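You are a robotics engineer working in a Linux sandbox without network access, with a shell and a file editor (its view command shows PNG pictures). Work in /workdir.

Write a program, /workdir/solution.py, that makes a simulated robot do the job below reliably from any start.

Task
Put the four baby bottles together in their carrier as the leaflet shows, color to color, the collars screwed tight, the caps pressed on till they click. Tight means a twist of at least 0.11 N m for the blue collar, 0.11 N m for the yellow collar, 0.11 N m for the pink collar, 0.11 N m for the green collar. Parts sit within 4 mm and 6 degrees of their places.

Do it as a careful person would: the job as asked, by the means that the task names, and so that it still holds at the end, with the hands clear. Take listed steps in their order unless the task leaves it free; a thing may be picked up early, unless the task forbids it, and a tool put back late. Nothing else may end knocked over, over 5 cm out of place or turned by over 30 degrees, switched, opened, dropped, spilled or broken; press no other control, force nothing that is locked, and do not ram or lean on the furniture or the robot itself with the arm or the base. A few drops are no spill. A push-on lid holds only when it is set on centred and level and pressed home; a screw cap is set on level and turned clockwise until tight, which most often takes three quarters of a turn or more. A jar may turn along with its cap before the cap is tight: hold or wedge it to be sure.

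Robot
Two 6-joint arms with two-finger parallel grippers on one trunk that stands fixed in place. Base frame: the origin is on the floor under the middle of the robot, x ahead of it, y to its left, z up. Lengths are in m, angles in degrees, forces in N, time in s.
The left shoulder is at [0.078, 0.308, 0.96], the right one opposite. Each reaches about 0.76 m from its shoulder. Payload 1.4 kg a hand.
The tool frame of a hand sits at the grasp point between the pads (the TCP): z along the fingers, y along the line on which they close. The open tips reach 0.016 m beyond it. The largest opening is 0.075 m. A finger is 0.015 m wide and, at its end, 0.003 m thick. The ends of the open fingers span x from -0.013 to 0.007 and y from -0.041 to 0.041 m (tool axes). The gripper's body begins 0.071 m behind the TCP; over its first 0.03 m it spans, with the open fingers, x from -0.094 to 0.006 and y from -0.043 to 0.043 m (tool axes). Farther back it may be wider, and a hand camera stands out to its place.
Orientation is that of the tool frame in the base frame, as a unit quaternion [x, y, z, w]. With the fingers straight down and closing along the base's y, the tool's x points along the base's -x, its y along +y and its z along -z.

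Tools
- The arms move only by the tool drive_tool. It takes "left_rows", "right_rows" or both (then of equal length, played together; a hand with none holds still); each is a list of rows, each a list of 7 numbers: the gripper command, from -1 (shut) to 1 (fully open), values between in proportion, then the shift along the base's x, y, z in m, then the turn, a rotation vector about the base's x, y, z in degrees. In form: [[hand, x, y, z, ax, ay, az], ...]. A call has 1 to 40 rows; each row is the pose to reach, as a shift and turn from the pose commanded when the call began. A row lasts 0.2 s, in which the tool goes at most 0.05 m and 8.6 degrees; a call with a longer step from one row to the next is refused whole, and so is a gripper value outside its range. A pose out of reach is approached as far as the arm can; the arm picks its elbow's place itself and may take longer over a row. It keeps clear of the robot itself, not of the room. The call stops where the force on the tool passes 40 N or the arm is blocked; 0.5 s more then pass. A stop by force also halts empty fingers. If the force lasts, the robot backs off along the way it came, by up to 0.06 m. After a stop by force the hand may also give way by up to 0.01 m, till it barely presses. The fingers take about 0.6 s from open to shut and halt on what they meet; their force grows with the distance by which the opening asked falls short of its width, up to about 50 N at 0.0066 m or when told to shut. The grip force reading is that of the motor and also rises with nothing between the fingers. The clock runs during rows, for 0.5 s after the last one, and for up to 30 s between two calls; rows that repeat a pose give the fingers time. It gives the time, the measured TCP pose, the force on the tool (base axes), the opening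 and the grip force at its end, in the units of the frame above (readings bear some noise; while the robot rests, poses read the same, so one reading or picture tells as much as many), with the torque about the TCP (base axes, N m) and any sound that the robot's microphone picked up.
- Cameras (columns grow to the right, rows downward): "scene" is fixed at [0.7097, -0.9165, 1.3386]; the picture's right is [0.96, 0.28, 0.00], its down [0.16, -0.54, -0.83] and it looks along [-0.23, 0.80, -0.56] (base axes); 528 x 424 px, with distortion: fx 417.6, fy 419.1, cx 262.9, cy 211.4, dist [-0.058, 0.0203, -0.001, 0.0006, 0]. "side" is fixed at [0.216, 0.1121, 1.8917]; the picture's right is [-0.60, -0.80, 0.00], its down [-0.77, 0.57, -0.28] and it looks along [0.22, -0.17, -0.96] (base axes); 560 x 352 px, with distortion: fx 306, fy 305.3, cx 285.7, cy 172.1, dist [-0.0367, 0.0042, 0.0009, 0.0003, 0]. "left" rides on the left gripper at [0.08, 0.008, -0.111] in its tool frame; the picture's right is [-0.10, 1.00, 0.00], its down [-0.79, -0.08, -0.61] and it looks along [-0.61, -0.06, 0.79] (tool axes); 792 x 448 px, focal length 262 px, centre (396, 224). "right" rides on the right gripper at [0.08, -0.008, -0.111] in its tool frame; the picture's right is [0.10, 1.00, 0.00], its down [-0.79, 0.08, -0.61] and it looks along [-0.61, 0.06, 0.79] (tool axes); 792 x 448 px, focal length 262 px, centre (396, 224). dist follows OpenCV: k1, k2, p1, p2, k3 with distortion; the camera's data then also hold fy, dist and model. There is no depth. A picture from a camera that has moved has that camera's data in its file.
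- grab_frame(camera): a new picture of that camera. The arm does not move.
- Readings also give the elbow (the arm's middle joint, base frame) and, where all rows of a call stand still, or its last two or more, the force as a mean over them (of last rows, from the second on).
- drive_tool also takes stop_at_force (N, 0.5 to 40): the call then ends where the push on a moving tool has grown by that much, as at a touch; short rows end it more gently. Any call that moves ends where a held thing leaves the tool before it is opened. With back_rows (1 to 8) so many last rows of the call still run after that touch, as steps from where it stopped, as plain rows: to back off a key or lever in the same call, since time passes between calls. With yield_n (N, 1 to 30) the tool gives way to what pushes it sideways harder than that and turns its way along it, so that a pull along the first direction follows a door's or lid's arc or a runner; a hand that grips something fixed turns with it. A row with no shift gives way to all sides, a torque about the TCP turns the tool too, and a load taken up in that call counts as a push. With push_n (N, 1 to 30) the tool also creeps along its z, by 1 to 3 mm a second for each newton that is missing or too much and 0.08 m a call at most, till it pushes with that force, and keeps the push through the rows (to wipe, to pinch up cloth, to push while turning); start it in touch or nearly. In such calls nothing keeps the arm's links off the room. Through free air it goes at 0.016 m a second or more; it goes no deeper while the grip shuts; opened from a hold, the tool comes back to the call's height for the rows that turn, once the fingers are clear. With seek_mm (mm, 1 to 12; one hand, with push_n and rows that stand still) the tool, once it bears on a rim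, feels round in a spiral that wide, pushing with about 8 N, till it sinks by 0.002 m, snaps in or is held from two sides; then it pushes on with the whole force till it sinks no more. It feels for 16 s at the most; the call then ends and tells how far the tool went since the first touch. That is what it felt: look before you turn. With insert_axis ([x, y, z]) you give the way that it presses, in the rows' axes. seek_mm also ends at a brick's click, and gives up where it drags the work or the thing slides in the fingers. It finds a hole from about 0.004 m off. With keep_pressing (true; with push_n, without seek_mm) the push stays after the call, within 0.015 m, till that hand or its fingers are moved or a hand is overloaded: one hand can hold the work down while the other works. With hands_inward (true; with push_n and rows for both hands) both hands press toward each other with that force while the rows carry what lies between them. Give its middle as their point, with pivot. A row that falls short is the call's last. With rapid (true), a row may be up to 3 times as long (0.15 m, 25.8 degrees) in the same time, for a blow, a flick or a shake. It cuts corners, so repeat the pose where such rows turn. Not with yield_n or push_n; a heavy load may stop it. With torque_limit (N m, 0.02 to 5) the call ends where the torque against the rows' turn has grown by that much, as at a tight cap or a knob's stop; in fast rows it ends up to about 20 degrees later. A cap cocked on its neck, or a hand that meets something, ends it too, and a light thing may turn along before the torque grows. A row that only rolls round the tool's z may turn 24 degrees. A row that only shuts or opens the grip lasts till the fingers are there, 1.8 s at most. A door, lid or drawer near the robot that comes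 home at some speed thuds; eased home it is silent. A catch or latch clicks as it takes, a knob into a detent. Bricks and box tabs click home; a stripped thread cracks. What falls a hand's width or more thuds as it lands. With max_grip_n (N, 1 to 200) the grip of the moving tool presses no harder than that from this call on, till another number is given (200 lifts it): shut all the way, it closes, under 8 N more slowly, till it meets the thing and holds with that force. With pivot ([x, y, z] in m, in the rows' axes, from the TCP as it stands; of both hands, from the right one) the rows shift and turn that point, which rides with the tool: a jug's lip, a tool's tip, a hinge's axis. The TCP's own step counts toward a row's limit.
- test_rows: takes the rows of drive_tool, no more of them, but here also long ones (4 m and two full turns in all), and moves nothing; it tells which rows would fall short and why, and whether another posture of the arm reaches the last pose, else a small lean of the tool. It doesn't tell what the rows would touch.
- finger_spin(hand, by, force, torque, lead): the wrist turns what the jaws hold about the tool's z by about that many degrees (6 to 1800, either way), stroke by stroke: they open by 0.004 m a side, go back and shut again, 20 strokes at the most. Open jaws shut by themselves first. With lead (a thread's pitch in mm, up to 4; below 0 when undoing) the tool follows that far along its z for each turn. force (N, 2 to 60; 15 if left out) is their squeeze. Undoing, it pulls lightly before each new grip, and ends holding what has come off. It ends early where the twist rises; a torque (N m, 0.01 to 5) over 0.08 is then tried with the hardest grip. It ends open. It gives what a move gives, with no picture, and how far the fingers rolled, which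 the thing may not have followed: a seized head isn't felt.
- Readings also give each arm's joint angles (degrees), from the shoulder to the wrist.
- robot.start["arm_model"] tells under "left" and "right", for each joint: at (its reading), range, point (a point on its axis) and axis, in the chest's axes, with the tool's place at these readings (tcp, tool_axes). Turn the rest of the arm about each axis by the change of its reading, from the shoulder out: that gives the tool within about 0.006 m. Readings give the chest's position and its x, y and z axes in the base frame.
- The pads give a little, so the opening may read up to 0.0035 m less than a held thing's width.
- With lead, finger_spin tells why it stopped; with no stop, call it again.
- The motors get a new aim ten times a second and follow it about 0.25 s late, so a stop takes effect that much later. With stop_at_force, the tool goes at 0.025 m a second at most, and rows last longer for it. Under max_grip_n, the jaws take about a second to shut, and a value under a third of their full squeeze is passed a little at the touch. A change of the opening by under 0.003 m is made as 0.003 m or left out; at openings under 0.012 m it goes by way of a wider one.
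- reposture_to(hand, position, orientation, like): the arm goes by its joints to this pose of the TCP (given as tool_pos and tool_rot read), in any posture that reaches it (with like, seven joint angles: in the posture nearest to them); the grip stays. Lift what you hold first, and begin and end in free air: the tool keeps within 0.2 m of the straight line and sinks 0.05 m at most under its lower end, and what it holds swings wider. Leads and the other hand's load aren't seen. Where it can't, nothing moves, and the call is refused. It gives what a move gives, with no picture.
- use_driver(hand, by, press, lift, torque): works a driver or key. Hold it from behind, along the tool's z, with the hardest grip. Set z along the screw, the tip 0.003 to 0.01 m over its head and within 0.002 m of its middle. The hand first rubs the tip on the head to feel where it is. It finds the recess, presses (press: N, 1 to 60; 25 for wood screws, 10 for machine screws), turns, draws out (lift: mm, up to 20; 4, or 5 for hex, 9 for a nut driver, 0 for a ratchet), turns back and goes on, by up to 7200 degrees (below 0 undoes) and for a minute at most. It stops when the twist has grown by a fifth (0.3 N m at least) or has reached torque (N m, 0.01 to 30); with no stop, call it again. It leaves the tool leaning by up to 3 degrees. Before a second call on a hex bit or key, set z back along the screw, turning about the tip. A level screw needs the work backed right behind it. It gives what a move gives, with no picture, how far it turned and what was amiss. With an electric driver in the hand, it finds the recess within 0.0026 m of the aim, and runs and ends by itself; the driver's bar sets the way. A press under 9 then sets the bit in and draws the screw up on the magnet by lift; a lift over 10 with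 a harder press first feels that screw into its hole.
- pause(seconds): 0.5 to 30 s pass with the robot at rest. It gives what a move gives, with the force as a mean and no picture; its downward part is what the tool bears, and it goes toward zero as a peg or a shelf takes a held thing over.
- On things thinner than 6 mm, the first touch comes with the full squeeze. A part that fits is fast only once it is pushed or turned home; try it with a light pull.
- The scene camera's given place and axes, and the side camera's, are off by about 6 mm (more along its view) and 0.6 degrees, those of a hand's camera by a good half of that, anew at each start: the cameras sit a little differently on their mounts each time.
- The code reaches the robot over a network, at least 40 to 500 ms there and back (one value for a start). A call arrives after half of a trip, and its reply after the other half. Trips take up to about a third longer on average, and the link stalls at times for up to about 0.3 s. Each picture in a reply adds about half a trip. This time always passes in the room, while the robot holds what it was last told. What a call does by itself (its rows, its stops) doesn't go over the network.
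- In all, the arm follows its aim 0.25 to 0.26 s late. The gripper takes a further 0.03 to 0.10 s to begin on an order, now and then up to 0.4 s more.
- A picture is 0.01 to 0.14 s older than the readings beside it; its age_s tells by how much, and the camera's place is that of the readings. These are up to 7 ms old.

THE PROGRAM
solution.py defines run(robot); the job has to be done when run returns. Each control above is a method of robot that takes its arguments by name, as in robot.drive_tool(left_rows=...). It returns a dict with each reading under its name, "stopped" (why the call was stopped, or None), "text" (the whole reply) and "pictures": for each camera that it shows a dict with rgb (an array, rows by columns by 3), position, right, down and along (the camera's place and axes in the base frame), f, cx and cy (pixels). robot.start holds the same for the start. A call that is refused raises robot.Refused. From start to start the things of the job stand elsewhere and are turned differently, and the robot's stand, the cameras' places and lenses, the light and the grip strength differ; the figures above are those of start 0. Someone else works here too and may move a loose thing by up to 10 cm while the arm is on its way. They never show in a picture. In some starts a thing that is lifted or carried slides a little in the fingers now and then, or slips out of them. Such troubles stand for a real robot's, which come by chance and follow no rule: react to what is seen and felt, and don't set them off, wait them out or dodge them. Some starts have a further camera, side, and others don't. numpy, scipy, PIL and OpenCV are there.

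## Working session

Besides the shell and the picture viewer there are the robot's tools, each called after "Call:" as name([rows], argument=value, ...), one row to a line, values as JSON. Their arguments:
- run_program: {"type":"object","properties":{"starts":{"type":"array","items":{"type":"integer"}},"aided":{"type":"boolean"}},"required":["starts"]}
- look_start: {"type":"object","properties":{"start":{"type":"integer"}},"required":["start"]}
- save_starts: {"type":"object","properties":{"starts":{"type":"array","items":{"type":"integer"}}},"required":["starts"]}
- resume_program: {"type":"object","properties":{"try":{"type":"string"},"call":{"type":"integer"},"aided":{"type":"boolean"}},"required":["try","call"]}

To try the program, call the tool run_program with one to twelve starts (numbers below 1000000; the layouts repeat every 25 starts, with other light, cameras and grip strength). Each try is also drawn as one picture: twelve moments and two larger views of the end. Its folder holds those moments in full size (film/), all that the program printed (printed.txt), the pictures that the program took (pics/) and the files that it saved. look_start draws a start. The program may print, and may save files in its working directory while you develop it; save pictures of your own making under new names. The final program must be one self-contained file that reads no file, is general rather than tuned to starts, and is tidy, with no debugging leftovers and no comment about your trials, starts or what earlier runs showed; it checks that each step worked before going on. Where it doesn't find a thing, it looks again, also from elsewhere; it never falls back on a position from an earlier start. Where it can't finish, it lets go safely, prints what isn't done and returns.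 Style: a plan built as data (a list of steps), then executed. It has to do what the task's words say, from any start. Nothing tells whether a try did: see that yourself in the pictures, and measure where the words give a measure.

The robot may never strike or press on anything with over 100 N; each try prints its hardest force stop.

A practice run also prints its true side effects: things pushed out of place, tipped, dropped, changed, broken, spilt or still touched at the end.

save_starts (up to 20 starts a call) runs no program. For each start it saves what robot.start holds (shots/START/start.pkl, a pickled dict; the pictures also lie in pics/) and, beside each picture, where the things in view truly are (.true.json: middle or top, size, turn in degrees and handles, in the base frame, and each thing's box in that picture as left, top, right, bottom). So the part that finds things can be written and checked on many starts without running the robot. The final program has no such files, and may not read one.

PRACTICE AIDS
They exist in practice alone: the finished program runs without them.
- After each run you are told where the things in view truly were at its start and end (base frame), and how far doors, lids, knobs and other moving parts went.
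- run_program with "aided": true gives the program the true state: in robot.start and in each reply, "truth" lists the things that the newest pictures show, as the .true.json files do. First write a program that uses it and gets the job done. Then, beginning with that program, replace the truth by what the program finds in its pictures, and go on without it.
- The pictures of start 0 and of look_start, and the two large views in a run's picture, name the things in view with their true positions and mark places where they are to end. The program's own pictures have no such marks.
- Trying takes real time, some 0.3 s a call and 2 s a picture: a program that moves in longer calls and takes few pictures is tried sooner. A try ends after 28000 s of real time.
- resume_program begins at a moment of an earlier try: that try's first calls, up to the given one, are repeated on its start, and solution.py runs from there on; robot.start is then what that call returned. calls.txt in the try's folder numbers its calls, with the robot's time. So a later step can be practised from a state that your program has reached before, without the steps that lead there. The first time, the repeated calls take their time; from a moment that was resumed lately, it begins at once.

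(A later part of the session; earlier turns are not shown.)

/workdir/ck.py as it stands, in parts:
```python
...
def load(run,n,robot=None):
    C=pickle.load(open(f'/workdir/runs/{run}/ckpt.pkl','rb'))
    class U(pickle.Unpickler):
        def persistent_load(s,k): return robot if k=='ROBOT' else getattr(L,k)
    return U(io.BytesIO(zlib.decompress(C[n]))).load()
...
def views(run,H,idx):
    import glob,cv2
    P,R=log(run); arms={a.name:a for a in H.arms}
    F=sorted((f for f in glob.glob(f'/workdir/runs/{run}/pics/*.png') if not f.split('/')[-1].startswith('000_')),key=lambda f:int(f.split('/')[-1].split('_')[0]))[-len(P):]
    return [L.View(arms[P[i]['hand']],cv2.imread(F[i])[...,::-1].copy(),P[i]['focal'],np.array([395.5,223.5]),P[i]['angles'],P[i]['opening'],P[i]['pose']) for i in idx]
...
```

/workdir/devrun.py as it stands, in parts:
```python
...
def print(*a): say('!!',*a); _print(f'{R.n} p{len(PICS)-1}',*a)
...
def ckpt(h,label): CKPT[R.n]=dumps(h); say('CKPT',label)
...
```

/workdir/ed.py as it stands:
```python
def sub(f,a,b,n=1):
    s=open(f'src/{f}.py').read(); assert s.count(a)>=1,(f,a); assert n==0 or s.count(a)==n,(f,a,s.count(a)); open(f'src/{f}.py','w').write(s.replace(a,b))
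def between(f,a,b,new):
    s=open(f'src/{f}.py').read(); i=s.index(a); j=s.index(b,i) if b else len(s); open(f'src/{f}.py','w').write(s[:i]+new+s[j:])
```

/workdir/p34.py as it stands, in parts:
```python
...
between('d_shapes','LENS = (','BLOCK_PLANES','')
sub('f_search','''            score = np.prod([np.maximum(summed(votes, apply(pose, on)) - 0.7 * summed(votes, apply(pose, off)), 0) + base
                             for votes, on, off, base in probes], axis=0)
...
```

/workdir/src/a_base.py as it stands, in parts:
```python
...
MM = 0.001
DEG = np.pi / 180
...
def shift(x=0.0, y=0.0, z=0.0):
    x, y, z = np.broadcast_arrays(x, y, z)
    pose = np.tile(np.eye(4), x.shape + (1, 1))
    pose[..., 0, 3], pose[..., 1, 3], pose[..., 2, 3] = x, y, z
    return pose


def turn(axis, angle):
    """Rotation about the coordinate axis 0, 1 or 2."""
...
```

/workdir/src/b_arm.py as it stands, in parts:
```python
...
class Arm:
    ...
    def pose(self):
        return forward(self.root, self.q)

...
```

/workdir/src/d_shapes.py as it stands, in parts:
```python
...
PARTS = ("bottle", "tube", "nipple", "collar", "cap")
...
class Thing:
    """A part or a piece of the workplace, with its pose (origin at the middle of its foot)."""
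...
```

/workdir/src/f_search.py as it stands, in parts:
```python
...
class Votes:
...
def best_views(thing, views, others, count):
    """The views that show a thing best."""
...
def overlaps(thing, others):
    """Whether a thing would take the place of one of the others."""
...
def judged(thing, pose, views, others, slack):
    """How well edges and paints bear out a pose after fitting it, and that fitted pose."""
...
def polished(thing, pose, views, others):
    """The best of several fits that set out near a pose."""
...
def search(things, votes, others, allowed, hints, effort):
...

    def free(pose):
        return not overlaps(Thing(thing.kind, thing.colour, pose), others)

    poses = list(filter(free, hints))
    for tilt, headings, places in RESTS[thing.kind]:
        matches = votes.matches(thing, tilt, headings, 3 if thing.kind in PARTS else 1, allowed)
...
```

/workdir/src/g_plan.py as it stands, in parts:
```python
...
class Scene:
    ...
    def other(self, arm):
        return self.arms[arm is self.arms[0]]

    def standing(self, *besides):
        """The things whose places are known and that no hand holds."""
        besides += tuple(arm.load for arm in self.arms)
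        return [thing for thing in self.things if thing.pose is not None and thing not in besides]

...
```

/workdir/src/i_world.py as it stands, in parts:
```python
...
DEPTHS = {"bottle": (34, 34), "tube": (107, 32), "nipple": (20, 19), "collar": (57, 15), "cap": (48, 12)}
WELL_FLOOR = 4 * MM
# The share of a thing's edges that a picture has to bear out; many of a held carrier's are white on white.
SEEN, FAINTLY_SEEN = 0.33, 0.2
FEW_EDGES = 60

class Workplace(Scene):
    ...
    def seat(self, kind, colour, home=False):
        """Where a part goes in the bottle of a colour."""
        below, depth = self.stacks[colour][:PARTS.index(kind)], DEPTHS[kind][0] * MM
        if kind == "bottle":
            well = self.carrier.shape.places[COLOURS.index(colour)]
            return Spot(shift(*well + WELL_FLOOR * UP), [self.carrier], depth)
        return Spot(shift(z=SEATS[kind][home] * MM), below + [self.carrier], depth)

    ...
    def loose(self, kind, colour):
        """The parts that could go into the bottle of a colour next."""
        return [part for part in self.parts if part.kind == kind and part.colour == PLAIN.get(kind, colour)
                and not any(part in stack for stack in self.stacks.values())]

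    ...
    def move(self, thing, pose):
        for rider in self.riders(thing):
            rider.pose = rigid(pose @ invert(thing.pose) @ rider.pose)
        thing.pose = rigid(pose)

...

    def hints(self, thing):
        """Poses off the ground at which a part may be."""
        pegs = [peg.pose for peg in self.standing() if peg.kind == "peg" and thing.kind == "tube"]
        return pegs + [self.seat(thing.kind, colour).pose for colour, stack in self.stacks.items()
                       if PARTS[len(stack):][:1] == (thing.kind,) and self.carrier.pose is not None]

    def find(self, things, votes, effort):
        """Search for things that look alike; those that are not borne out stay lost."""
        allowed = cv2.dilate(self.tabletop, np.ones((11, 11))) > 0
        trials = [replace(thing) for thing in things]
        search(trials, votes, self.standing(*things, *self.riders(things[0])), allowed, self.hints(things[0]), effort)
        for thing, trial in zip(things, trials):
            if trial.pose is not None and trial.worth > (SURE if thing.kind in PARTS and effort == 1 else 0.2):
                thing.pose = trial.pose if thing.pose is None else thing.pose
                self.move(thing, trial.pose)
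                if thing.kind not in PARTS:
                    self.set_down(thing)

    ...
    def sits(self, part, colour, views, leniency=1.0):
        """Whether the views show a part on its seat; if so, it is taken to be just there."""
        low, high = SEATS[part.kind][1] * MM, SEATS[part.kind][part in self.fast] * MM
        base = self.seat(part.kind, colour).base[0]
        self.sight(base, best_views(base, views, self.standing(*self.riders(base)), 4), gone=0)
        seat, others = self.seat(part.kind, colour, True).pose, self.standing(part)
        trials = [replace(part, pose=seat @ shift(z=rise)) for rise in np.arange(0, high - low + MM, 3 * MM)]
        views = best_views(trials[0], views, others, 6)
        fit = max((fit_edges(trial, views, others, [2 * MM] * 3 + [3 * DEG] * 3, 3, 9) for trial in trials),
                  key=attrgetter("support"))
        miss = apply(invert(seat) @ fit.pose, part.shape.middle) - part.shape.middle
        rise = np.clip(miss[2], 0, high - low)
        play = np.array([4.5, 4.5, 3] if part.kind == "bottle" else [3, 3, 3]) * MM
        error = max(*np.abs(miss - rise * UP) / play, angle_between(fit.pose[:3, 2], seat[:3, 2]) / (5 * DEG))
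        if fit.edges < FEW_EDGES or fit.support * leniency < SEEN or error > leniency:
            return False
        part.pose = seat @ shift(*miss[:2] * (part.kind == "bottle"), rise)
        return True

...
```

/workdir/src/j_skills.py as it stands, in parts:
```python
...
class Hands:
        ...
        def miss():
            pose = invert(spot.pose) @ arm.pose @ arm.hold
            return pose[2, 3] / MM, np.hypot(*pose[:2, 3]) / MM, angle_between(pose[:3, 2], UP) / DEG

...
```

```bash
cd /workdir; cat > p40.py <<'EOF'
from ed import *
between('i_world','    def hints(self, thing):','    def find(self','''    def hints(self, thing):
        """Poses off the ground at which a part may be: on a peg, or on a seat, be it home, high or cocked."""
        poses = [peg.pose for peg in self.standing() if peg.kind == "peg" and thing.kind == "tube"]
        for colour, stack in self.stacks.items():
            if (PARTS[len(stack):][:1] == (thing.kind,) and thing in self.loose(thing.kind, colour)
                    and self.carrier.pose is not None):
                poses += list(self.seat(thing.kind, colour).pose @ ASKEW)
        return poses

''')
sub('i_world','WELL_FLOOR = 4 * MM\n','''WELL_FLOOR = 4 * MM
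ASKEW = np.concatenate([shift(z=np.array([0, 10, 20]) * MM)]
                       + [turn(2, np.arange(0, 360, 45) * DEG) @ turn(1, tilt * DEG) for tilt in (12, 24)])
''')
sub('f_search','''    def free(pose):
        return not overlaps(Thing(thing.kind, thing.colour, pose), others)
''','''    def free(pose):
        nested = any(np.linalg.norm((pose - hint)[:3, 3]) < 0.015 for hint in hints)
        return not overlaps(Thing(thing.kind, thing.colour, pose),
                            [other for other in others if other.kind == thing.kind or not nested])
''')
sub('i_world','''        part.pose = seat @ shift(*miss[:2] * (part.kind == "bottle"), rise)
''','''        self.move(part, seat @ shift(*miss[:2] * (part.kind == "bottle"), rise))
''')
EOF
python p40.py; cat src/a_base.py | sed -n 1,176p; ls runs | tail -40; grep -n -i "survey\|review" runs/035_start217/detail.txt | head -20
```

```text
"""Assemble four baby bottles in their carrier with two arms and their hand cameras."""

from collections import Counter
from contextlib import suppress
from dataclasses import dataclass, field, replace
from functools import cache
from itertools import combinations, groupby, islice, product
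from operator import attrgetter, itemgetter

import cv2
import numpy as np
from scipy.cluster.hierarchy import DisjointSet
from scipy.linalg import block_diag
from scipy.ndimage import gaussian_filter
from scipy.spatial import ConvexHull, KDTree
from scipy.spatial.transform import Rotation

cv2.setNumThreads(1)

MM = 0.001
DEG = np.pi / 180
UP = np.array([0.0, 0.0, 1.0])


class Failed(Exception):
    """A step did not work, and things may not be where they were."""


class Hindered(Failed):
    """A step cannot be done as planned; nothing was disturbed."""


class Cramped(Hindered):
    """No plan for a step leaves as much room as was asked for."""


# ---------------------------------------------------------------- poses (4 x 4, batched)

def unit(v):
    v = np.asarray(v, float)
    return v / np.maximum(np.linalg.norm(v, axis=-1, keepdims=True), 1e-12)


def shift(x=0.0, y=0.0, z=0.0):
    x, y, z = np.broadcast_arrays(x, y, z)
    pose = np.tile(np.eye(4), x.shape + (1, 1))
    pose[..., 0, 3], pose[..., 1, 3], pose[..., 2, 3] = x, y, z
    return pose


def turn(axis, angle):
    """Rotation about the coordinate axis 0, 1 or 2."""
    angle = np.asarray(angle, float)
    pose = np.tile(np.eye(4), angle.shape + (1, 1))
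    i, j = (axis + 1) % 3, (axis + 2) % 3
    pose[..., i, i] = pose[..., j, j] = np.cos(angle)
    pose[..., j, i] = np.sin(angle)
    pose[..., i, j] = -np.sin(angle)
    return pose


def pose_of(position, rotvec=(0.0, 0.0, 0.0)):
    pose = np.eye(4)
    pose[:3, :3] = Rotation.from_rotvec(rotvec).as_matrix()
    pose[:3, 3] = position
    return pose


def invert(pose):
    out = np.array(pose)
    out[..., :3, :3] = np.swapaxes(pose[..., :3, :3], -1, -2)
    out[..., :3, 3] = -np.einsum("...ij,...j->...i", out[..., :3, :3], pose[..., :3, 3])
    return out


def apply(pose, points):
    return points @ np.swapaxes(pose[..., :3, :3], -1, -2) + (
        pose[:3, 3] if pose.ndim == 2 else pose[..., None, :3, 3])


def rotvec_of(matrix):
    return Rotation.from_matrix(matrix[..., :3, :3]).as_rotvec()


def rigid(pose):
    """The pose, rid of the rounding errors that products of poses gather."""
    return pose_of(pose[:3, 3], rotvec_of(pose))


def nudged(pose, move=(0.0, 0.0, 0.0), rotvec=(0.0, 0.0, 0.0)):
    """The pose shifted, and turned about its own origin, in base axes."""
    out = pose.copy()
    out[:3, :3] = Rotation.from_rotvec(rotvec).as_matrix() @ pose[:3, :3]
    out[:3, 3] += move
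    return out


def angle_between(a, b):
    return float(np.arccos(np.clip(unit(a) @ unit(b), -1, 1)))


def skew(v):
    return np.cross(np.eye(3), v[..., None, :])


def tool_pose(position, yaw, pitch=0.0, roll=0.0):
    """Fingers down, then leaning by pitch toward the heading yaw, then rolled (degrees)."""
    return shift(*position) @ turn(2, yaw * DEG) @ turn(1, np.pi - pitch * DEG) @ turn(2, roll * DEG)


# ---------------------------------------------------------------- arm kinematics

JOINT_AXES = (2, 1, 1, 1, 0, 2)
LINKS = np.array([[0.02, 0, 0], [0, 0, 0.264], [-0.06, 0, 0.245], [0, 0, 0.074], [0, 0, 0],
                  [0.044, 0, 0.1663]])
JOINT_LOW = np.array([-148, -88, 2, -88, -88, -118]) * DEG
JOINT_HIGH = np.array([148, 118, 175, 88, 88, 118]) * DEG
LEAST_BEND = 20 * DEG
JOINT_STIFFNESS = np.array([80, 80, 80, 10, 10, 10])
LINK_MASS = (0.0, 1.2, 1.0, 0.45, 0.35, 0.7)
JOINT_FLEX = np.array([0, 0.053, 0.118, 0.278, 0.68, 0.1]) * DEG
JOINT_PLAY = np.array([0, 0.195, 0, 0.062, 0.025, 0.054]) * DEG
JOINT_LASH = np.array([0.116, 0.047, 0.066, 0.056, 0.05, 0.03]) * DEG


def chain(root, q):
    """Frames of the six joints and of the tool, shape (..., 7, 4, 4)."""
    pose, frames = root, []
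    for j, axis in enumerate(JOINT_AXES):
        pose = pose @ turn(axis, q[..., j])
        frames.append(pose)
        pose = pose @ shift(*LINKS[j])
    return np.stack(frames + [pose], axis=-3)


def forward(root, q):
    return chain(root, q)[..., 6, :, :]


def joint_lines(root, q):
    """Points and directions of the joint axes."""
    frames = chain(root, q)
    axes = np.stack([frames[..., j, :3, axis] for j, axis in enumerate(JOINT_AXES)], axis=-2)
    return frames[..., :6, :3, 3], axes


def inverse(root, pose):
    """Joint angles for tool poses, and how far they stay inside their ranges (< 0: no solution)."""
    pose = invert(root) @ pose
    wrist = pose[..., :3, 3] - pose[..., :3, :3] @ LINKS[5]
    q0 = np.arctan2(wrist[..., 1], wrist[..., 0])
    rest = turn(2, -q0) @ pose
    pitch = (np.arctan2(rest[..., 0, 2], rest[..., 2, 2]) + np.pi / 4) % (2 * np.pi) - np.pi / 4
    out = np.hypot(wrist[..., 0], wrist[..., 1]) - LINKS[0, 0] - LINKS[3, 2] * np.sin(pitch)
    up = wrist[..., 2] - LINKS[3, 2] * np.cos(pitch)
    upper, lower = np.linalg.norm(LINKS[1]), np.linalg.norm(LINKS[2])
    cosine = (out ** 2 + up ** 2 - upper ** 2 - lower ** 2) / (2 * upper * lower)
    bend = np.arccos(np.clip(cosine, -1, 1))
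    q1 = np.arctan2(out, up) - np.arctan2(lower * np.sin(bend), upper + lower * np.cos(bend))
    q2 = bend + np.arctan2(-LINKS[2, 0], LINKS[2, 2])
    q = np.stack([q0, q1, q2, pitch - q1 - q2, np.arcsin(np.clip(-rest[..., 1, 2], -1, 1)),
                  np.arctan2(rest[..., 1, 0], rest[..., 1, 1])], axis=-1)
    room = np.minimum(q - JOINT_LOW, JOINT_HIGH - q).min(-1)
    return q, np.minimum(room, (bend - LEAST_BEND) / 2.5 + np.minimum(1 - cosine, 0))


def gravity_sag(root, q):
    """How far the joints give under the arm's own weight, unseen by the motors."""
    frames = chain(root, q)
    points, axes = joint_lines(root, q)
    middles = (frames[..., :6, :3, 3] + frames[..., 1:, :3, 3]) / 2
    torque = np.zeros(q.shape)
    for link, mass in enumerate(LINK_MASS):
        moment = np.cross(middles[..., link:link + 1, :] - points, -9.81 * mass * UP)
        torque += (moment * axes).sum(-1) * (np.arange(6) <= link)
    return JOINT_FLEX * torque + JOINT_PLAY * np.tanh(torque / 0.03)
032_start159
032_start164
032_start166
032_start171
033_start175
033_start177
033_start178
033_start180
033_start185
033_start186
033_start187
033_start188
033_start190
033_start192
033_start193
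033_start194
034_start200
034_start201
034_start202
034_start203
034_start204
034_start205
034_start206
034_start207
034_start208
034_start209
034_start210
034_start211
035_start200
035_start206
035_start209
035_start212
035_start213
035_start214
035_start215
035_start216
035_start217
035_start218
035_start219
035_start220
1:2 t5 p-1 SURVEY
106:181 t308 p62 SURVEY
486:711 t1299 p179 SURVEY
502:771 t1401 p208 SURVEY
541:857 t1539 p244 SURVEY
579:943 t1680 p280 SURVEY
592:1001 t1760 p308 SURVEY
605:1059 t1852 p336 SURVEY
618:1117 t1942 p364 SURVEY
631:1175 t2035 p392 SURVEY
```

```bash
cd /workdir; cat src/b_arm.py; ls src; cat build.py
```

```text
# ---------------------------------------------------------------- one arm with its camera

FULL_OPEN = 0.075
CAMERA_PLACE = np.array([0.08045, 0.0079, -0.11075])
FOOT_LEAN = -0.83 * DEG
FRICTION_LAG = np.array([0.28, 0.65, 0.6, 0.38, 0.36, 0.38]) * DEG


@dataclass
class View:
    """A hand camera's picture, with the joint angles (less their offsets) and the camera's pose."""
    arm: "Arm"
    rgb: np.ndarray
    focal: float
    centre: np.ndarray
    angles: np.ndarray
    opening: float
    pose: np.ndarray = None
    cache: dict = field(default_factory=dict)

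    def project(self, points):
        local = apply(invert(self.pose), points)
        return local[..., :2] / np.maximum(local[..., 2:], 1e-3) * self.focal + self.centre

    def rays(self, pixels):
        flat = (pixels - self.centre) / self.focal
        return unit(np.concatenate([flat, np.ones_like(flat[..., :1])], -1) @ self.pose[:3, :3].T)

    @property
    def eye(self):
        return self.pose[:3, 3]

    @property
    def tool(self):
        return self.pose @ invert(self.arm.mount)


def grip_for(opening):
    return 2 * opening / FULL_OPEN - 1


def camera_pose(picture):
    axes = np.array([picture["right"], picture["down"], picture["along"]]).T
    return pose_of(picture["position"], rotvec_of(axes))


class Arm:
    """Moves an arm through true joint angles, making up for offsets, sag and friction."""

    def __init__(self, robot, name):
        self.robot, self.name = robot, name
        self.side = 1 if name == "left" else -1
        model = robot.start["arm_model"][name]
        chest = np.round(robot.start["chest position"], 3)
        self.nominal_root = pose_of(chest + [*model["point"][0][:2], model["point"][1][2]])
        self.middle = np.array([0.42, 0.3 * self.side, 0.85])
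        reading = inverse(self.nominal_root, tool_pose(self.middle, 0))[0]
        self.middle_angles = reading + gravity_sag(self.nominal_root, reading)
        self.grip, self.heard, self.shunned, self.astray = 1.0, "", [], False
        self.load = self.hold = self.first_hold = self.width = None
        self.note(robot.start)
        self.command = self.reading.copy()
        tool = pose_of(robot.start[name + "_tool_pos"], rotvec_of(np.array(model["tool_axes"]).T))
        camera = camera_pose(robot.start["pictures"][name])
        self.nominal_mount = invert(tool) @ camera
        self.nominal_mount[:3, 3] = CAMERA_PLACE * [1, self.side, 1]
        self.camera_slip = (tool @ self.nominal_mount)[:3, 3] - camera[:3, 3]
        self.set_errors(np.zeros(18))
        self.lag = np.stack([np.zeros(6), FRICTION_LAG], 1)
        self.lag_spread = np.tile(np.diag([0.3 * DEG, 0.12 * DEG]) ** 2, (6, 1, 1))

    def set_errors(self, errors):
        """Joint offsets, shift and turn of the camera, shift and turn of the arm's foot.

        In the middle of the workspace the tool's position reads right but for the foot's shift."""
        self.offset = errors[:6].copy()
        self.mount = self.nominal_mount @ pose_of(errors[6:9], errors[9:12])
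        root = nudged(self.nominal_root, rotvec=errors[15:] + [0, FOOT_LEAN, 0])
        miss = self.middle - forward(root, self.middle_angles + self.offset)[:3, 3]
        self.root = nudged(root, miss + errors[12:15])

    def note(self, reply):
        """Take over the readings of a reply."""
        angles = np.delete(reply[self.name + "_joint angles"], 2) - np.array([0, 0, 0, 0, 90, 0])
        coarse = angles * DEG * [-self.side, 1, 1, 1, -self.side, -self.side]
        pose = forward(self.nominal_root, coarse)
        pose[:3, 3] = reply[self.name + "_tool_pos"]
        fine = inverse(self.nominal_root, pose)[0]
        self.reading = fine if np.abs(fine - coarse).max() < 0.3 * DEG else coarse
        self.opening = reply[self.name + "_gripper_width"]
        self.force = np.array(reply[self.name + "_ft_force"])
        self.moment = np.array(reply[self.name + "_moment"])
        self.reply = reply

    @property
    def q(self):
        """The true joint angles."""
        return (self.reading + self.offset + gravity_sag(self.root, self.reading)
                - JOINT_LASH * self.friction_state())

    @property
    def pose(self):
        return forward(self.root, self.q)

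    @property
    def clicked(self):
        return "snap" in self.heard or "click" in self.heard

    @property
    def parked(self):
        return self.solve(tool_pose((0.25, 0.42 * self.side, 0.98), 15 * self.side))[0]

    def solve(self, pose):
        """True joint angles for tool poses, and the room that they and their readings leave."""
        q, room = inverse(self.root, pose)
        reading = q - self.offset
        limits = np.minimum(reading - JOINT_LOW, JOINT_HIGH - reading).min(-1) - 1.5 * DEG
        return q, np.min([room, limits, inverse(self.nominal_root, pose)[1]], 0)

    def camera_at(self, angles):
        return forward(self.root, angles + self.offset) @ self.mount

    def look(self):
        picture = self.robot.grab_frame(camera=self.name)["pictures"][self.name]
        tool = nudged(camera_pose(picture), self.camera_slip) @ invert(self.nominal_mount)
        reading = inverse(self.nominal_root, tool)[0]
        if np.abs(reading - self.reading).max() < 3 * DEG:
            self.reading = reading
        centre = np.array([picture["cx"], picture["cy"]]) - 0.5
        return View(self, np.asarray(picture["rgb"]), picture["f"], centre, self.q - self.offset,
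                    self.opening, self.pose @ self.mount)

    def send(self, commands, grips=None, **options):
        """Play commanded joint angles as rows."""
        grips = np.broadcast_to(self.grip if grips is None else grips, len(commands))
        commands = np.clip(commands, JOINT_LOW + 0.8 * DEG, JOINT_HIGH - 0.8 * DEG)
        poses = forward(self.nominal_root, commands)
        first = 0
        while first < len(poses):
            base = forward(self.nominal_root, self.command)
            part = poses[first:first + 40]
            turns = rotvec_of(part @ invert(base))
            wide = np.flatnonzero(np.linalg.norm(turns, axis=1) > 165 * DEG)
            count = wide[0] if len(wide) else len(part)
            rows = np.c_[grips[first:first + count], part[:count, :3, 3] - base[:3, 3],
                         turns[:count] / DEG]
            try:
                self.note(self.robot.drive_tool(**{self.name + "_rows": rows.tolist()}, **options))
            except self.robot.Refused as refusal:
                raise Hindered(f"a move was refused: {refusal}") from refusal
            first += count
            self.command, self.grip = np.array(commands[first - 1]), float(rows[-1, 0])
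            sound = self.reply.get("heard") or ""
            self.heard += sound
            stopped, short = self.reply["stopped"], "out of reach" in self.reply["text"]
            behind = np.linalg.norm(poses[first - 1, :3, 3] - self.reply[self.name + "_tool_pos"])
            if stopped or short or behind > 48 * MM and np.linalg.norm(self.force) < 9:
                self.command, self.astray = self.reading + self.lag[:, 0], True
                if short and not stopped:
                    raise Hindered("a move fell short")
                raise Failed(stopped or "the arm is not where it was sent")
            if "thud" in sound:
                raise Failed("something fell")

    def resync(self):
        """Give the command outright: rows are relative to it, and a broken-off move leaves it in doubt."""
        pose = forward(self.nominal_root, self.command)
        with suppress(self.robot.Refused):
            self.note(self.robot.reposture_to(
                hand=self.name, position=pose[:3, 3].tolist(), like=list(self.reply[self.name + "_joint angles"]),
                orientation=Rotation.from_matrix(pose[:3, :3]).as_quat().tolist()))
            self.astray = False

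    def open_to(self, opening):
        """Take the strain off the arm and set the fingers."""
        eased = self.reading + self.lag[:, 0]
        rows = self.spaced([eased, eased])
        self.send(rows + [eased], [self.grip] * len(rows) + [grip_for(opening)])

    def shut(self, force):
        self.send([self.command] * 3, -1, max_grip_n=force)

    def friction_state(self):
        """Where each command lies in its joint's dead band, from -1 to 1."""
        return np.clip((self.command - self.reading - self.lag[:, 0]) / self.lag[:, 1], -1, 1)

    def paced(self, path, speed):
        """Sample a joint path row by row, easing in and out."""
        path = np.asarray(path)
        fine = np.concatenate([np.linspace(a, b, 12, endpoint=False)
                               for a, b in zip(path[:-1], path[1:])] + [path[-1:]])
        poses = forward(self.root, fine)
        metres = np.linalg.norm(np.diff(poses[:, :3, 3], axis=0), axis=1)
        radians = np.linalg.norm(rotvec_of(poses[1:] @ invert(poses[:-1])), axis=1)
        joints = np.abs(np.diff(fine, axis=0)).max(1)
        rows = np.max([metres / 0.04, radians / (6.8 * DEG), joints / (11 * DEG)], 0) / speed
        ways = unit(np.diff(fine, axis=0))
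        bends = np.linalg.norm(np.diff(ways, axis=0), axis=1) * np.minimum(12 * np.minimum(rows[1:], rows[:-1]), 1)
        rows += 0.6 * min(speed, 1) * (np.r_[bends, 0] + np.r_[0, bends])
        along = np.r_[0, np.cumsum(rows + 1e-9)]
        count = int(np.ceil(along[-1] + 1.0))
        weights = np.minimum(1, 0.4 * np.minimum(np.arange(count) + 1.5, count - np.arange(count)))
        while along[-1] > weights.sum():
            weights = np.insert(weights, len(weights) // 2, 1.0)
        marks = np.cumsum(weights) / weights.sum() * along[-1]
        return np.stack([np.interp(marks, along, fine[:, j]) for j in range(6)], 1)

    def follow(self, path, speed=1.0, opening=None, learn=True):
        """Go through true joint angles; each command leads its joint by the friction's lag."""
        wanted = self.paced([self.q, *path], speed)
        wanted = wanted - self.offset - gravity_sag(self.root, wanted)
        state, commands = self.friction_state(), []
        before = self.reading - JOINT_LASH * state
        run = np.zeros(6)
        for angles in wanted:
            step = angles - before
            state = np.clip(state + step / (0.08 * DEG), -1, 1)
            run = np.where(run * step >= 0, run + step, step)
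            commands.append(angles + self.lag[:, 0] + (self.lag[:, 1] + JOINT_LASH) * state)
            before = angles
        rows = self.spaced(commands + commands[-1:])
        late = np.arange(len(rows)) >= min(3, len(rows) - 4)
        self.send(rows, np.where(late, self.grip if opening is None else grip_for(opening), self.grip))
        if learn:
            self.learn_lag(np.where(np.abs(run) > 0.4 * DEG, state, 0), np.abs(wanted[-1] - wanted[0]).max())

    def give(self, q, forces):
        """How far the commands must lie beyond the soft joints for the tool to push with forces (base axes)."""
        points, axes = joint_lines(self.root, q)
        levers = forward(self.root, q)[:, None, :3, 3] - points
        return (np.cross(axes, levers) * np.reshape(forces, (-1, 1, 3))).sum(-1) * (1 / JOINT_STIFFNESS + JOINT_FLEX)

    def skid(self, pose):
        """The level part of the way in which the tool yields when it presses down at a pose."""
        q = self.solve(pose)[0]
        return unit((forward(self.root, q + self.give(q[None], UP)[0]) - pose)[:3, 3]) * [1, 1, 0]

    def bear(self, poses, forces):
        """Go through poses in contact, one a row, pushing with forces."""
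        q = self.solve(poses)[0]
        state, leads, give = np.zeros(6), [], self.give(q, forces)
        for step in np.diff(q, axis=0, prepend=q[:1]):
            state = np.clip(state + step / (0.08 * DEG), -1, 1)
            leads.append(self.lag[:, 0] + self.lag[:, 1] * state)
        try:
            self.send(self.spaced(q - self.offset - gravity_sag(self.root, q) + leads + give))
        except Hindered:
            self.command = self.command + self.astray * self.give(self.q[None], -self.force)[0]
            raise

    def spaced(self, commands):
        """Split steps that are too long for one row."""
        out, before = [], self.command
        for command in commands:
            a, b = forward(self.root, np.array([before, command]))
            parts = max(np.linalg.norm(b[:3, 3] - a[:3, 3]) / 0.049,
                        np.linalg.norm(rotvec_of(b @ invert(a))) / (8.4 * DEG))
            parts = 1 if parts <= 1 else int(np.ceil(parts * 1.2))
            out += list(np.linspace(before, command, parts + 1)[1:])
            before = command
        return out

    def learn_lag(self, direction, travel):
        """Kalman update of each joint's bias and friction from where it came to rest."""
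        seen = self.command - self.reading
        for j in range(6):
            self.lag_spread[j] += np.diag([0.12 * DEG, 0.04 * DEG]) ** 2 * min(2, 0.15 + 3 * travel)
            h = np.array([1.0, direction[j]])
            miss = seen[j] - self.lag[j] @ h
            if abs(direction[j]) == 1 and abs(miss) < 2.5 * DEG:
                gain = self.lag_spread[j] @ h / (h @ self.lag_spread[j] @ h + (0.06 * DEG) ** 2)
                self.lag[j] += gain * miss
                self.lag_spread[j] -= np.outer(gain, h @ self.lag_spread[j])
        self.lag[:, 1] = np.clip(self.lag[:, 1], 0.4 * FRICTION_LAG, 2.2 * FRICTION_LAG)

    def line(self, goal, start=None):
        """Joint path of a straight move of the tool."""
        start = self.pose if start is None else start
        move, spin = goal[:3, 3] - start[:3, 3], rotvec_of(goal @ invert(start))
        count = int(max(np.linalg.norm(move) / 0.015, np.linalg.norm(spin) / (5 * DEG))) + 1
        poses = np.array([nudged(start, move * t, spin * t) for t in np.arange(1, count + 1) / count])
        path, room = self.solve(poses)
        if room.min() < -1.5 * DEG:
            raise Hindered("a straight move leaves the arm's reach")
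        return list(path)

    def slide(self, goal, speed=0.5, **options):
        self.follow(self.line(goal), speed, **options)

    def settle(self, goal, tolerance=0.7 * MM, tries=4, onward=None):
        """Come to rest on a pose: joints that are off take a short run-up to break their friction."""
        target = self.solve(goal)[0]
        points, axes = joint_lines(self.root, target)
        levers = np.linalg.norm(np.cross(axes, goal[:3, 3] - points), axis=1) + 0.03
        heading = np.zeros(6) if onward is None else self.solve(onward)[0] - target
        for _ in range(tries):
            miss = target - self.q
            error = (goal[:3, 3] - self.pose[:3, 3]) * [1, 1, 0.5]
            if np.linalg.norm(error) < tolerance and np.abs(miss).max() < 0.6 * DEG:
                break
            off = np.abs(miss) * levers > 0.35 * tolerance
            way = np.sign(np.where(np.abs(heading) > 0.3 * DEG, heading, miss))
            run_up = np.where(off & (miss * way < 0.6 * DEG), target - way * 0.6 * DEG, self.q)
            final = np.where(off, target, self.q)
            self.rows_through([run_up, (run_up + 3 * final) / 4, final], np.where(off, way, 0))
        return goal[:3, 3] - self.pose[:3, 3]

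    def rows_through(self, path, way):
        """One row for each set of angles; the joints with a way end moving that way."""
        wanted = np.array(path) - self.offset - gravity_sag(self.root, np.array(path))
        first = np.where(np.abs(wanted[0] - self.reading) > 0.02 * DEG,
                         np.sign(wanted[0] - self.reading), way)
        commands = [np.where(way == 0, self.command, angles + self.lag[:, 0] + self.lag[:, 1] * lead)
                    for angles, lead in zip(wanted, [first] + [way] * len(path))]
        self.send(self.spaced(commands[:1] + commands + commands[-1:]))
        self.learn_lag(way, 0.0)
a_base.py
b_arm.py
c_calib.py
d_shapes.py
debug.py
e_fit.py
f_search.py
g_plan.py
h_moves.py
i_world.py
j_skills.py
k_run.py
tmp_mask.py
"""build.py final | dev[:EXPFILE] [RUN CALL] [NAME=VALUE...]"""
import sys,base64,pickle,os
MODS=[m[:-3] for m in sorted(os.listdir('src')) if m[1]=='_' and m.endswith('.py')]
if __name__=='__main__':
    s=''.join(open(f'src/{m}.py').read() for m in MODS)
    args=[a for a in sys.argv[1:] if '=' not in a]
    if args[0]!='final':
        s+=open('harness.py').read()
        if len(args)>1:
            C=pickle.load(open(f'runs/{args[1]}/ckpt.pkl','rb')); n=int(args[2])
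            s+='\nRESUME=(%d,base64.b64decode(%r))\n'%(n,base64.b64encode(C[n]))
        else: s+='\nRESUME=None\n'
        s+=open('devrun.py').read()
        if ':' in args[0]: s+=open(args[0].split(':')[1]+'.py').read()
        s+=''.join(a+'\n' for a in sys.argv[1:] if '=' in a)
    open('solution.py','w').write(s)
```

```bash
cd /workdir; cat harness.py devrun.py; for r in runs/03[2-5]_*; do [ -f $r/detail.txt ] && grep -H "SURVEY" $r/detail.txt | tail -n +2 | sed 's/runs.//; s/.detail.txt//' ; done
```

```text
# ---- dev harness
import pickle,time,io,zlib,base64
np.set_printoptions(precision=1,suppress=True,linewidth=170)
PICS=[];REPLIES=[];CKPT={};DETAIL=[]
def dumps(obj):
    G=globals()
    class P(pickle.Pickler):
        def persistent_id(s,o):
            if type(o).__name__ in('Spy','FakeRobot','Robot'): return 'ROBOT'
            if isinstance(o,type) and G.get(o.__name__) is o and o.__module__==Thing.__module__: return o.__name__
    b=io.BytesIO(); P(b).dump(obj); return zlib.compress(b.getvalue(),1)
def loads(data,robot):
    G=globals()
    class U(pickle.Unpickler):
        def persistent_load(s,n): return robot if n=='ROBOT' else G[n]
    return U(io.BytesIO(zlib.decompress(data))).load()

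class Spy:
    def __init__(s,r,n=0): s.r=r; s.start=r.start; s.Refused=r.Refused; s.n=n; s.truth=r.start.get('truth',[]); s.t=0
    def __getattr__(s,name):
        def f(**k):
            s.n+=1; o=getattr(s.r,name)(**k)
            if o.get('truth'): s.truth=o['truth']
            if name!='grab_frame':
                s.t=o.get('time_s',s.t); o.pop('pictures',None)
                REPLIES.append((s.n,name,k,{a:b for a,b in o.items() if a!='truth'}))
                extra=[l for l in o['text'].split('\n') if not l.startswith(('left_','right_','time_s','chest','stops so far')) and 'joints allow a turn' not in l]
                if any(extra): say('   ##',' | '.join(extra)[:300])
            return o
        return f
R=H=None; _print=print
def say(*a): DETAIL.append(f'{R.n} t{R.t:.0f} p{len(PICS)-1} '+' '.join(map(str,a)))
def print(*a): say('!!',*a); _print(f'{R.n} p{len(PICS)-1}',*a)
def true_of(th):
    c=[t for t in R.truth if th.kind in t['name'].split()[-1] and (th.colour not in COLOURS or th.colour in t['name'])]
    if not c or th.pose is None: return ''
    m=th.middle+(th.kind=='carrier')*.015*UP; t=min(c,key=lambda t:np.linalg.norm(m-t['centre'])); d=(m-t['centre'])*1e3
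    return f" T{d} tilt {th.tilt/DEG:.0f}/{t['tilt']}" if np.linalg.norm(d)<40 or th.colour in COLOURS else ' T?'
def wrap(cls,name):
    def deco(g):
        f=getattr(cls,name); setattr(cls,name,lambda *a,**k:g(f,*a,**k))
    return deco
def snap(): return [(t.kind,t.colour,t.pose.copy()) for t in H.world.things if t.pose is not None]
@wrap(Arm,'look')
def _(f,a):
    v=f(a); PICS.append(dict(hand=a.name,angles=v.angles,opening=v.opening,pose=v.pose,mount=a.mount,note='',things=[],n=R.n,truth=R.truth,focal=v.focal,all=snap(),fits=[])); return v
@wrap(Workplace,'fit')
def _(f,w,th,views,leeway,moves):
    t0=time.process_time(); o=f(w,th,views,leeway,moves); new=replace(th,pose=o.pose); held=any(a.load is th for a in w.arms); P=PICS[-1]
    R3=views[0].tool[:3,:3].T if held else np.eye(3)
    say(f"   {'hold' if held else 'sight'} {th} s{o.support:.2f} n{o.edges} p{paint_match(new,views,w.standing(th))[0]:.2f} d{R3@(new.middle-th.middle)*1e3} a{angle_between(new.pose[:3,2],th.pose[:3,2])/DEG:.1f}"+true_of(new)+(' MULTI' if time.process_time()-t0>.25 else ''))
    P['fits'].append(dict(thing=(th.kind,th.colour,th.pose.copy()),riders=[(t.kind,t.colour,t.pose.copy()) for t in w.riders(th)],pose=o.pose,support=o.support,held=held))
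    P['things']+=[(t.kind,t.colour,o.pose@invert(th.pose)@t.pose) for t in [th,*w.riders(th)]]; P['note']+=f'{th.kind[:3]}{o.support:.2f} '; return o
@wrap(Workplace,'sits')
def _(f,w,part,colour,views,*l):
    o=f(w,part,colour,views,*l); seat=w.seat(part.kind,colour,part in w.fast).pose; tr=replace(part,pose=seat); O=w.standing(part); V=best_views(tr,views,O,6)
    fit=fit_edges(tr,V,O,[2*MM]*3+[3*DEG]*3,3,9); tr.pose=fit.pose; miss=apply(invert(seat)@fit.pose,part.shape.middle)-part.shape.middle
    say(f'   sits {part} {o} s{fit.support:.2f} n{fit.edges} miss{miss*1e3} a{angle_between(fit.pose[:3,2],seat[:3,2])/DEG:.1f}'+true_of(tr))
    PICS[-1]['things'].insert(0,(part.kind,part.colour,fit.pose)); PICS[-1]['note']+=f'sits{o}'; return o
@wrap(Workplace,'locate')
def _(f,w,views):
    lost=[t for t in w.things if t.pose is None]; f(w,views)
    say('located',[f'{t} {"NONE" if t.pose is None else np.round(t.middle*1e3)}' for t in lost if len(lost)<15 or t.pose is None])
@wrap(Workplace,'refit')
def _(f,w,th,views):
    m=th.middle; o=f(w,th,views)
    if len(views)<6 or not o: say(f'   refit {th} {o} d{(th.middle-m)*1e3}'+true_of(th))
    return o
@wrap(Arm,'shut')
def _(f,a,force): f(a,force); say(f'   shut {a.opening*1e3:.1f} f{a.reply[a.name+"_grasp_force"]} z{a.pose[2,3]*1e3:.1f}')
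@wrap(Arm,'bear')
def _(f,a,P,F): f(a,P,F); say(f'   bear {np.reshape(F,(-1,3))[-1]} F{a.force} Mz{a.moment[2]:.2f} d{(a.pose[:3,3]-P[-1][:3,3])*1e3}')
@wrap(Arm,'slide')
def _(f,a,goal,speed=.5,**k):
    f(a,goal,speed,**k)
    if speed<.16: say(f'   slid miss{(a.pose[:3,3]-goal[:3,3])*1e3} F{a.force}')
@wrap(Hands,'take')
def _(f,h,m): say(f'  take {m.thing} {m.arm.name} cost{m.cost:.1f} w{m.grasp.width*1e3:.0f} lean{np.arctan2(m.grasp.pose[0,2],-m.grasp.pose[2,2])/DEG:.0f} at{m.thing.middle*1e3} tilt{m.thing.tilt/DEG:.0f} lane{m.stop.lane*1e3} open{m.stop.opening*1e3:.0f}'); f(h,m)
@wrap(Hands,'lay')
def _(f,h,a,spot): say(f'  lay {a.load} at{spot.pose[:3,3]*1e3}'); f(h,a,spot)
@wrap(Hands,'insert')
def _(f,h,a,spot,*r):
    o=f(h,a,spot,*r); m=invert(spot.pose)@a.pose@a.hold
    say(f'   inserted {a.load.kind} {o} rise{m[2,3]*1e3:.1f} aside{np.hypot(*m[:2,3])*1e3:.1f} tilt{angle_between(m[:3,2],UP)/DEG:.1f}'); return o
def ckpt(h,label): CKPT[R.n]=dumps(h); say('CKPT',label)
for _n in('fetch','put','screw','press','inspect'):
    @wrap(Hands,_n)
    def _(f,h,*a,_n=_n):
        ckpt(h,' '.join((_n,*a)))
        if R.n>=STOP_AT or (_n,*a[:1]) == STOP_STEP: raise KeyboardInterrupt
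        f(h,*a)
@wrap(Hands,'get_clear')
def _(f,h): say('CLEAR'); f(h)
@wrap(Hands,'survey')
def _(f,h):
    say('SURVEY')
    if h.surveys>=MAX_SURVEYS: raise KeyboardInterrupt
    return f(h)
STOP_AT=1500; MAX_SURVEYS=4; STOP_STEP=None; EXPERIMENT=AFTER=None
_run=run; _init=Hands.__init__
def run(robot):
    global R,H
    R=Spy(robot,RESUME[0] if RESUME else 0)
    def init(h,r):
        global H
        H=h
        if RESUME: h.__dict__.update(loads(RESUME[1],R).__dict__); Hands.explore=lambda *a:None; Hands.fetch=Hands.fetch if RESUME[0]<62 else Hands.explore
        else: _init(h,r)
    Hands.__init__=init
    try: EXPERIMENT(Hands(R)) if EXPERIMENT else (_run(R),AFTER and AFTER(H))
    except KeyboardInterrupt: pass
    finally:
        _print(f'calls {R.n} t{R.t:.0f} cpu {time.process_time():.0f}')
        pickle.dump((PICS,REPLIES),open('log.pkl','wb')); pickle.dump(CKPT,open('ckpt.pkl','wb')); open('detail.txt','w').write('\n'.join(DETAIL)+'\n')
032_start147:201 t384 p68 SURVEY
032_start148:273 t521 p86 SURVEY
032_start149:93 t176 p33 SURVEY
032_start151:360 t720 p115 SURVEY
032_start154:124 t225 p47 SURVEY
032_start156:332 t661 p107 SURVEY
032_start157:394 t867 p111 SURVEY
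032_start157:683 t1539 p172 SURVEY
032_start158:682 t1370 p164 SURVEY
032_start159:202 t361 p69 SURVEY
032_start164:193 t361 p64 SURVEY
032_start164:779 t1514 p201 SURVEY
032_start166:609 t1248 p142 SURVEY
033_start175:153 t283 p53 SURVEY
033_start177:314 t582 p101 SURVEY
033_start177:829 t1571 p211 SURVEY
033_start185:592 t1301 p146 SURVEY
033_start187:112 t219 p39 SURVEY
033_start188:228 t405 p74 SURVEY
033_start190:321 t584 p101 SURVEY
033_start192:223 t491 p74 SURVEY
033_start193:582 t1230 p136 SURVEY
033_start194:471 t998 p122 SURVEY
035_start200:746 t1530 p180 SURVEY
035_start213:215 t425 p75 SURVEY
035_start214:534 t1058 p131 SURVEY
035_start215:341 t633 p106 SURVEY
035_start216:688 t1335 p163 SURVEY
035_start217:181 t308 p62 SURVEY
035_start217:711 t1299 p179 SURVEY
035_start217:771 t1401 p208 SURVEY
035_start217:857 t1539 p244 SURVEY
035_start217:943 t1680 p280 SURVEY
035_start217:1001 t1760 p308 SURVEY
035_start217:1059 t1852 p336 SURVEY
035_start217:1117 t1942 p364 SURVEY
035_start217:1175 t2035 p392 SURVEY
035_start218:295 t538 p97 SURVEY
035_start219:231 t463 p77 SURVEY
035_start219:311 t623 p113 SURVEY
035_start219:384 t770 p145 SURVEY
035_start220:737 t1458 p174 SURVEY
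```

```bash
cd /workdir; cat > t69.py <<'EOF'
from ck import *
from lib import *
import glob,re,time
for f in sorted(glob.glob('runs/03[2-5]_*/detail.txt')):
    run=f.split('/')[1]
    if sys.argv[1:] and not any(a in run for a in sys.argv[1:]): continue
    S=[l.split() for l in open(f) if 'SURVEY' in l][1:3]
    C=sorted(pickle.load(open(f'runs/{run}/ckpt.pkl','rb'))) if S else []
    for s in S:
        n,p=int(s[0]),int(s[2][1:]); c=[k for k in C if k>n+30]
        if not c: continue
        try: H=load(run,c[0]); W=H.world; V=views(run,H,range(p+1,p+28))
        except Exception as e: print(run,e); continue
        out=[]
        for colour,stack in W.stacks.items():
            if len(stack)==5: continue
            kind=PARTS[len(stack)]
            for th in W.loose(kind,colour)[:1]:
                O=W.standing(th); t0=time.time()
                hs=W.seat(kind,colour).pose@ASKEW
                fs=sorted((judged(th,q,best_views(Thing(kind,th.colour,q),V,O,5),O,4) for q in hs),key=lambda r:-r[0])
                w,q=polished(th,fs[0][1],V,O)
                real=polished(th,th.pose,V,O)[0] if th.pose is not None else -1
                d=np.linalg.norm((q-th.pose)[:3,3])*1e3 if th.pose is not None else -1
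                out.append(f'{colour[0]}-{kind} {fs[0][0]:.2f}/{w:.2f} real {real:.2f}'+(f' d{d:.0f}' if d<30 else ''))
        print(run,n,' | '.join(out),flush=True)
EOF
export OMP_NUM_THREADS=1; (timeout 560 python t69.py 032_ > tmp/t69a.txt 2>&1 &) ; timeout 560 python t69.py 033_ 035_ > tmp/t69b.txt 2>&1; cat tmp/t69a.txt tmp/t69b.txt
```

```text
032_start147 201 b-nipple 0.10/0.11 real 0.69 | y-nipple 0.09/0.10 real 0.69 | p-tube 0.30/0.34 real 0.60 | g-tube 0.31/0.29 real 0.60
032_start148 273 b-nipple 0.09/0.10 real 0.69 | y-nipple 0.09/0.09 real 0.69 | p-nipple 0.09/0.10 real 0.69 | g-nipple 0.10/0.10 real 0.69
032_start149 93 b-bottle 0.02/0.02 real 0.71 | y-bottle 0.02/0.02 real 0.67 | p-bottle 0.02/0.02 real 0.74 | g-bottle 0.02/0.02 real 0.66
032_start151 360 b-collar 0.00/0.00 real 0.60 | y-collar 0.00/0.00 real 0.64 | p-collar 0.00/0.00 real 0.71 | g-collar 0.00/0.01 real 0.55
032_start154 124 b-tube 0.32/0.32 real 0.57 | y-tube 0.29/0.29 real 0.57 | p-bottle 0.02/0.02 real 0.55 | g-bottle 0.01/0.01 real 0.53
032_start156 332 b-collar 0.00/0.00 real 0.63 | y-collar 0.00/0.01 real 0.61 | p-collar 0.00/0.00 real 0.69 | g-nipple 0.09/0.09 real 0.66
032_start157 394 b-cap 0.07/0.06 real 0.59 | y-collar 0.00/0.01 real 0.53 | p-collar 0.00/0.00 real 0.70 | g-collar 0.00/0.00 real 0.60
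032_start157 683 b-cap 0.64/0.61 real 0.61 d0 | y-cap 0.08/0.07 real 0.66 | p-cap 0.07/0.07 real 0.59 | g-cap 0.05/0.09 real 0.73
032_start158 682 b-cap 0.07/0.07 real 0.70 | p-cap 0.08/0.07 real 0.65 | g-cap 0.08/0.08 real 0.73
032_start159 202 b-nipple 0.11/0.11 real 0.64 | y-nipple 0.10/0.10 real 0.64 | p-tube 0.32/0.33 real 0.49 | g-tube 0.24/0.24 real 0.49
032_start164 193 b-nipple 0.13/0.13 real 0.67 | y-tube 0.31/0.32 real 0.44 | p-tube 0.31/0.30 real 0.44 | g-tube 0.16/0.19 real 0.44
032_start164 779 p-cap 0.61/0.62 real 0.62 d0 | g-cap 0.06/0.06 real 0.72
032_start166 609 b-cap 0.08/0.10 real 0.71 | y-cap 0.08/0.07 real 0.68 | p-cap 0.06/0.05 real 0.64 | g-cap 0.05/0.09 real 0.61
033_start175 153 b-tube 0.31/0.34 real 0.57 | y-bottle 0.02/0.02 real 0.62 | p-tube 0.36/0.33 real 0.57 | g-tube 0.33/0.33 real 0.57
033_start177 314 b-collar 0.00/0.00 real 0.56 | y-collar 0.00/0.00 real 0.57 | p-nipple 0.09/0.10 real 0.58 | g-nipple 0.11/0.12 real 0.58
033_start177 829 p-cap 0.07/0.07 real 0.72 | g-cap 0.06/0.06 real 0.68
033_start185 592 b-cap 0.06/0.06 real 0.74 | y-cap 0.07/0.06 real 0.73 | p-cap 0.05/0.05 real 0.69 | g-collar 0.64/0.60 real 0.60 d0
033_start187 112 b-tube 0.33/0.29 real 0.64 | y-bottle 0.02/0.02 real 0.62 | p-bottle 0.02/0.02 real 0.59 | g-bottle 0.02/0.03 real 0.58
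033_start188 228 b-tube 0.31/0.30 real 0.50 | y-nipple 0.10/0.09 real 0.54 | p-nipple 0.10/0.10 real 0.54 | g-bottle 0.20/0.55 real 0.55 d7
033_start190 321 b-collar 0.00/0.00 real 0.56 | y-collar 0.00/0.00 real 0.63 | p-nipple 0.08/0.10 real 0.67 | g-nipple 0.11/0.10 real 0.67
033_start192 223 b-nipple 0.08/0.08 real 0.63 | y-nipple 0.10/0.09 real 0.63 | p-nipple 0.09/0.10 real 0.63 | g-tube 0.28/0.20 real 0.47
033_start193 582 b-cap 0.06/0.06 real 0.70 | y-cap 0.06/0.05 real 0.71 | p-cap 0.07/0.08 real 0.70 | g-cap 0.06/0.10 real 0.71
033_start194 471 b-cap 0.09/0.09 real 0.77 | y-cap 0.08/0.07 real 0.71 | p-collar 0.00/0.01 real 0.65 | g-collar 0.00/0.00 real 0.56
035_start200 746 
035_start213 215 b-nipple 0.09/0.10 real 0.56 | y-nipple 0.10/0.10 real 0.56 | p-tube 0.37/0.33 real 0.59 | g-tube 0.30/0.29 real 0.59
035_start214 534 b-cap 0.07/0.08 real 0.68 | y-cap 0.05/0.09 real 0.72 | p-cap 0.08/0.10 real 0.66 | g-collar 0.00/0.00 real 0.55
035_start215 341 b-collar 0.00/0.00 real 0.61 | y-collar 0.00/0.00 real 0.51 | p-collar 0.00/0.00 real 0.69 | g-nipple 0.09/0.10 real 0.60
035_start216 688 p-cap 0.53/0.54 real 0.54 d0 | g-cap 0.06/0.06 real 0.54
035_start217 181 b-nipple 0.09/0.10 real 0.62 | y-tube 0.33/0.33 real 0.57 | p-tube 0.32/0.32 real 0.57 | g-tube 0.26/0.27 real 0.57
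035_start217 711 y-cap 0.58/0.53 real -1.00 d-1 | p-cap 0.06/0.06 real 0.73 | g-cap 0.07/0.06 real 0.75
035_start218 295 b-collar 0.00/0.00 real 0.58 | y-collar 0.00/0.00 real 0.56 | p-collar 0.00/0.01 real 0.68 | g-nipple 0.10/0.11 real 0.74
035_start219 231 b-nipple 0.09/0.09 real 0.66 | y-nipple 0.08/0.09 real 0.66 | p-nipple 0.08/0.08 real 0.66 | g-tube 0.26/0.24 real 0.54
035_start219 311 b-nipple 0.08/0.08 real 0.74 | y-nipple 0.10/0.10 real 0.74 | p-nipple 0.09/0.09 real 0.74 | g-tube 0.28/0.31 real 0.35
035_start220 737 p-cap 0.07/0.06 real 0.67 | g-cap 0.06/0.09 real 0.69
```

```bash
cd /workdir; cat > t70.py <<'EOF'
from ck import *
from lib import *
import glob,re,time
for f in sorted(glob.glob('runs/03[2-5]_*/detail.txt')):
    run=f.split('/')[1]
    S=[l.split() for l in open(f) if 'SURVEY' in l][1:3]
    C=sorted(pickle.load(open(f'runs/{run}/ckpt.pkl','rb'))) if S else []
    for s in S:
        n,p=int(s[0]),int(s[2][1:]); c=[k for k in C if k>n+30]
        if not c or n>340: continue
        H=load(run,c[0]); W=H.world; V=views(run,H,range(p+1,p+28))
        out=[]
        for colour,stack in W.stacks.items():
            if len(stack)==2:
                th=stack[1]; O=W.standing(th)
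                w,q=polished(th,th.pose,V,O); out.append(f'{colour[0]} IN {w:.2f} sits {W.sits(th,colour,V)}')
            if len(stack)==1:
                th=replace(W.loose('tube',colour)[0],pose=W.seat('tube',colour).pose); O=W.standing()
                w,q=polished(th,th.pose,V,O); out.append(f'{colour[0]} empty {w:.2f} sits {W.sits(th,colour,V)}')
        print(run,n,' | '.join(out),flush=True)
EOF
export OMP_NUM_THREADS=1; timeout 560 python t70.py
```

```text
032_start147 201 b IN 0.55 sits True | y IN 0.49 sits True | p empty 0.34 sits True | g empty 0.29 sits True
032_start148 273 b IN 0.57 sits True | y IN 0.56 sits True | p IN 0.50 sits True | g IN 0.52 sits True
032_start149 93 
032_start154 124 b empty 0.32 sits True | y empty 0.29 sits True
032_start156 332 g IN 0.63 sits True
032_start159 202 b IN 0.60 sits True | y IN 0.56 sits True | p empty 0.33 sits True | g empty 0.25 sits True
032_start164 193 b IN 0.55 sits True | y empty 0.33 sits True | p empty 0.31 sits True | g empty 0.19 sits False
033_start175 153 b empty 0.33 sits True | p empty 0.33 sits True | g empty 0.33 sits True
033_start177 314 p IN 0.53 sits True | g IN 0.53 sits True
033_start187 112 b empty 0.29 sits False
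033_start188 228 b empty 0.30 sits False | y IN 0.52 sits True | p IN 0.51 sits True
033_start190 321 p IN 0.55 sits True | g IN 0.61 sits True
033_start192 223 b IN 0.48 sits True | y IN 0.51 sits True | p IN 0.51 sits True | g empty 0.28 sits False
035_start213 215 b IN 0.51 sits True | y IN 0.54 sits True | p empty 0.35 sits True | g empty 0.29 sits True
035_start217 181 b IN 0.52 sits True | y empty 0.33 sits True | p empty 0.32 sits True | g empty 0.27 sits True
035_start218 295 g IN 0.52 sits True
035_start219 231 b IN 0.49 sits True | y IN 0.43 sits True | p IN 0.47 sits True | g empty 0.24 sits True
035_start219 311 b IN 0.52 sits True | y IN 0.51 sits True | p IN 0.54 sits True | g empty 0.31 sits True
```

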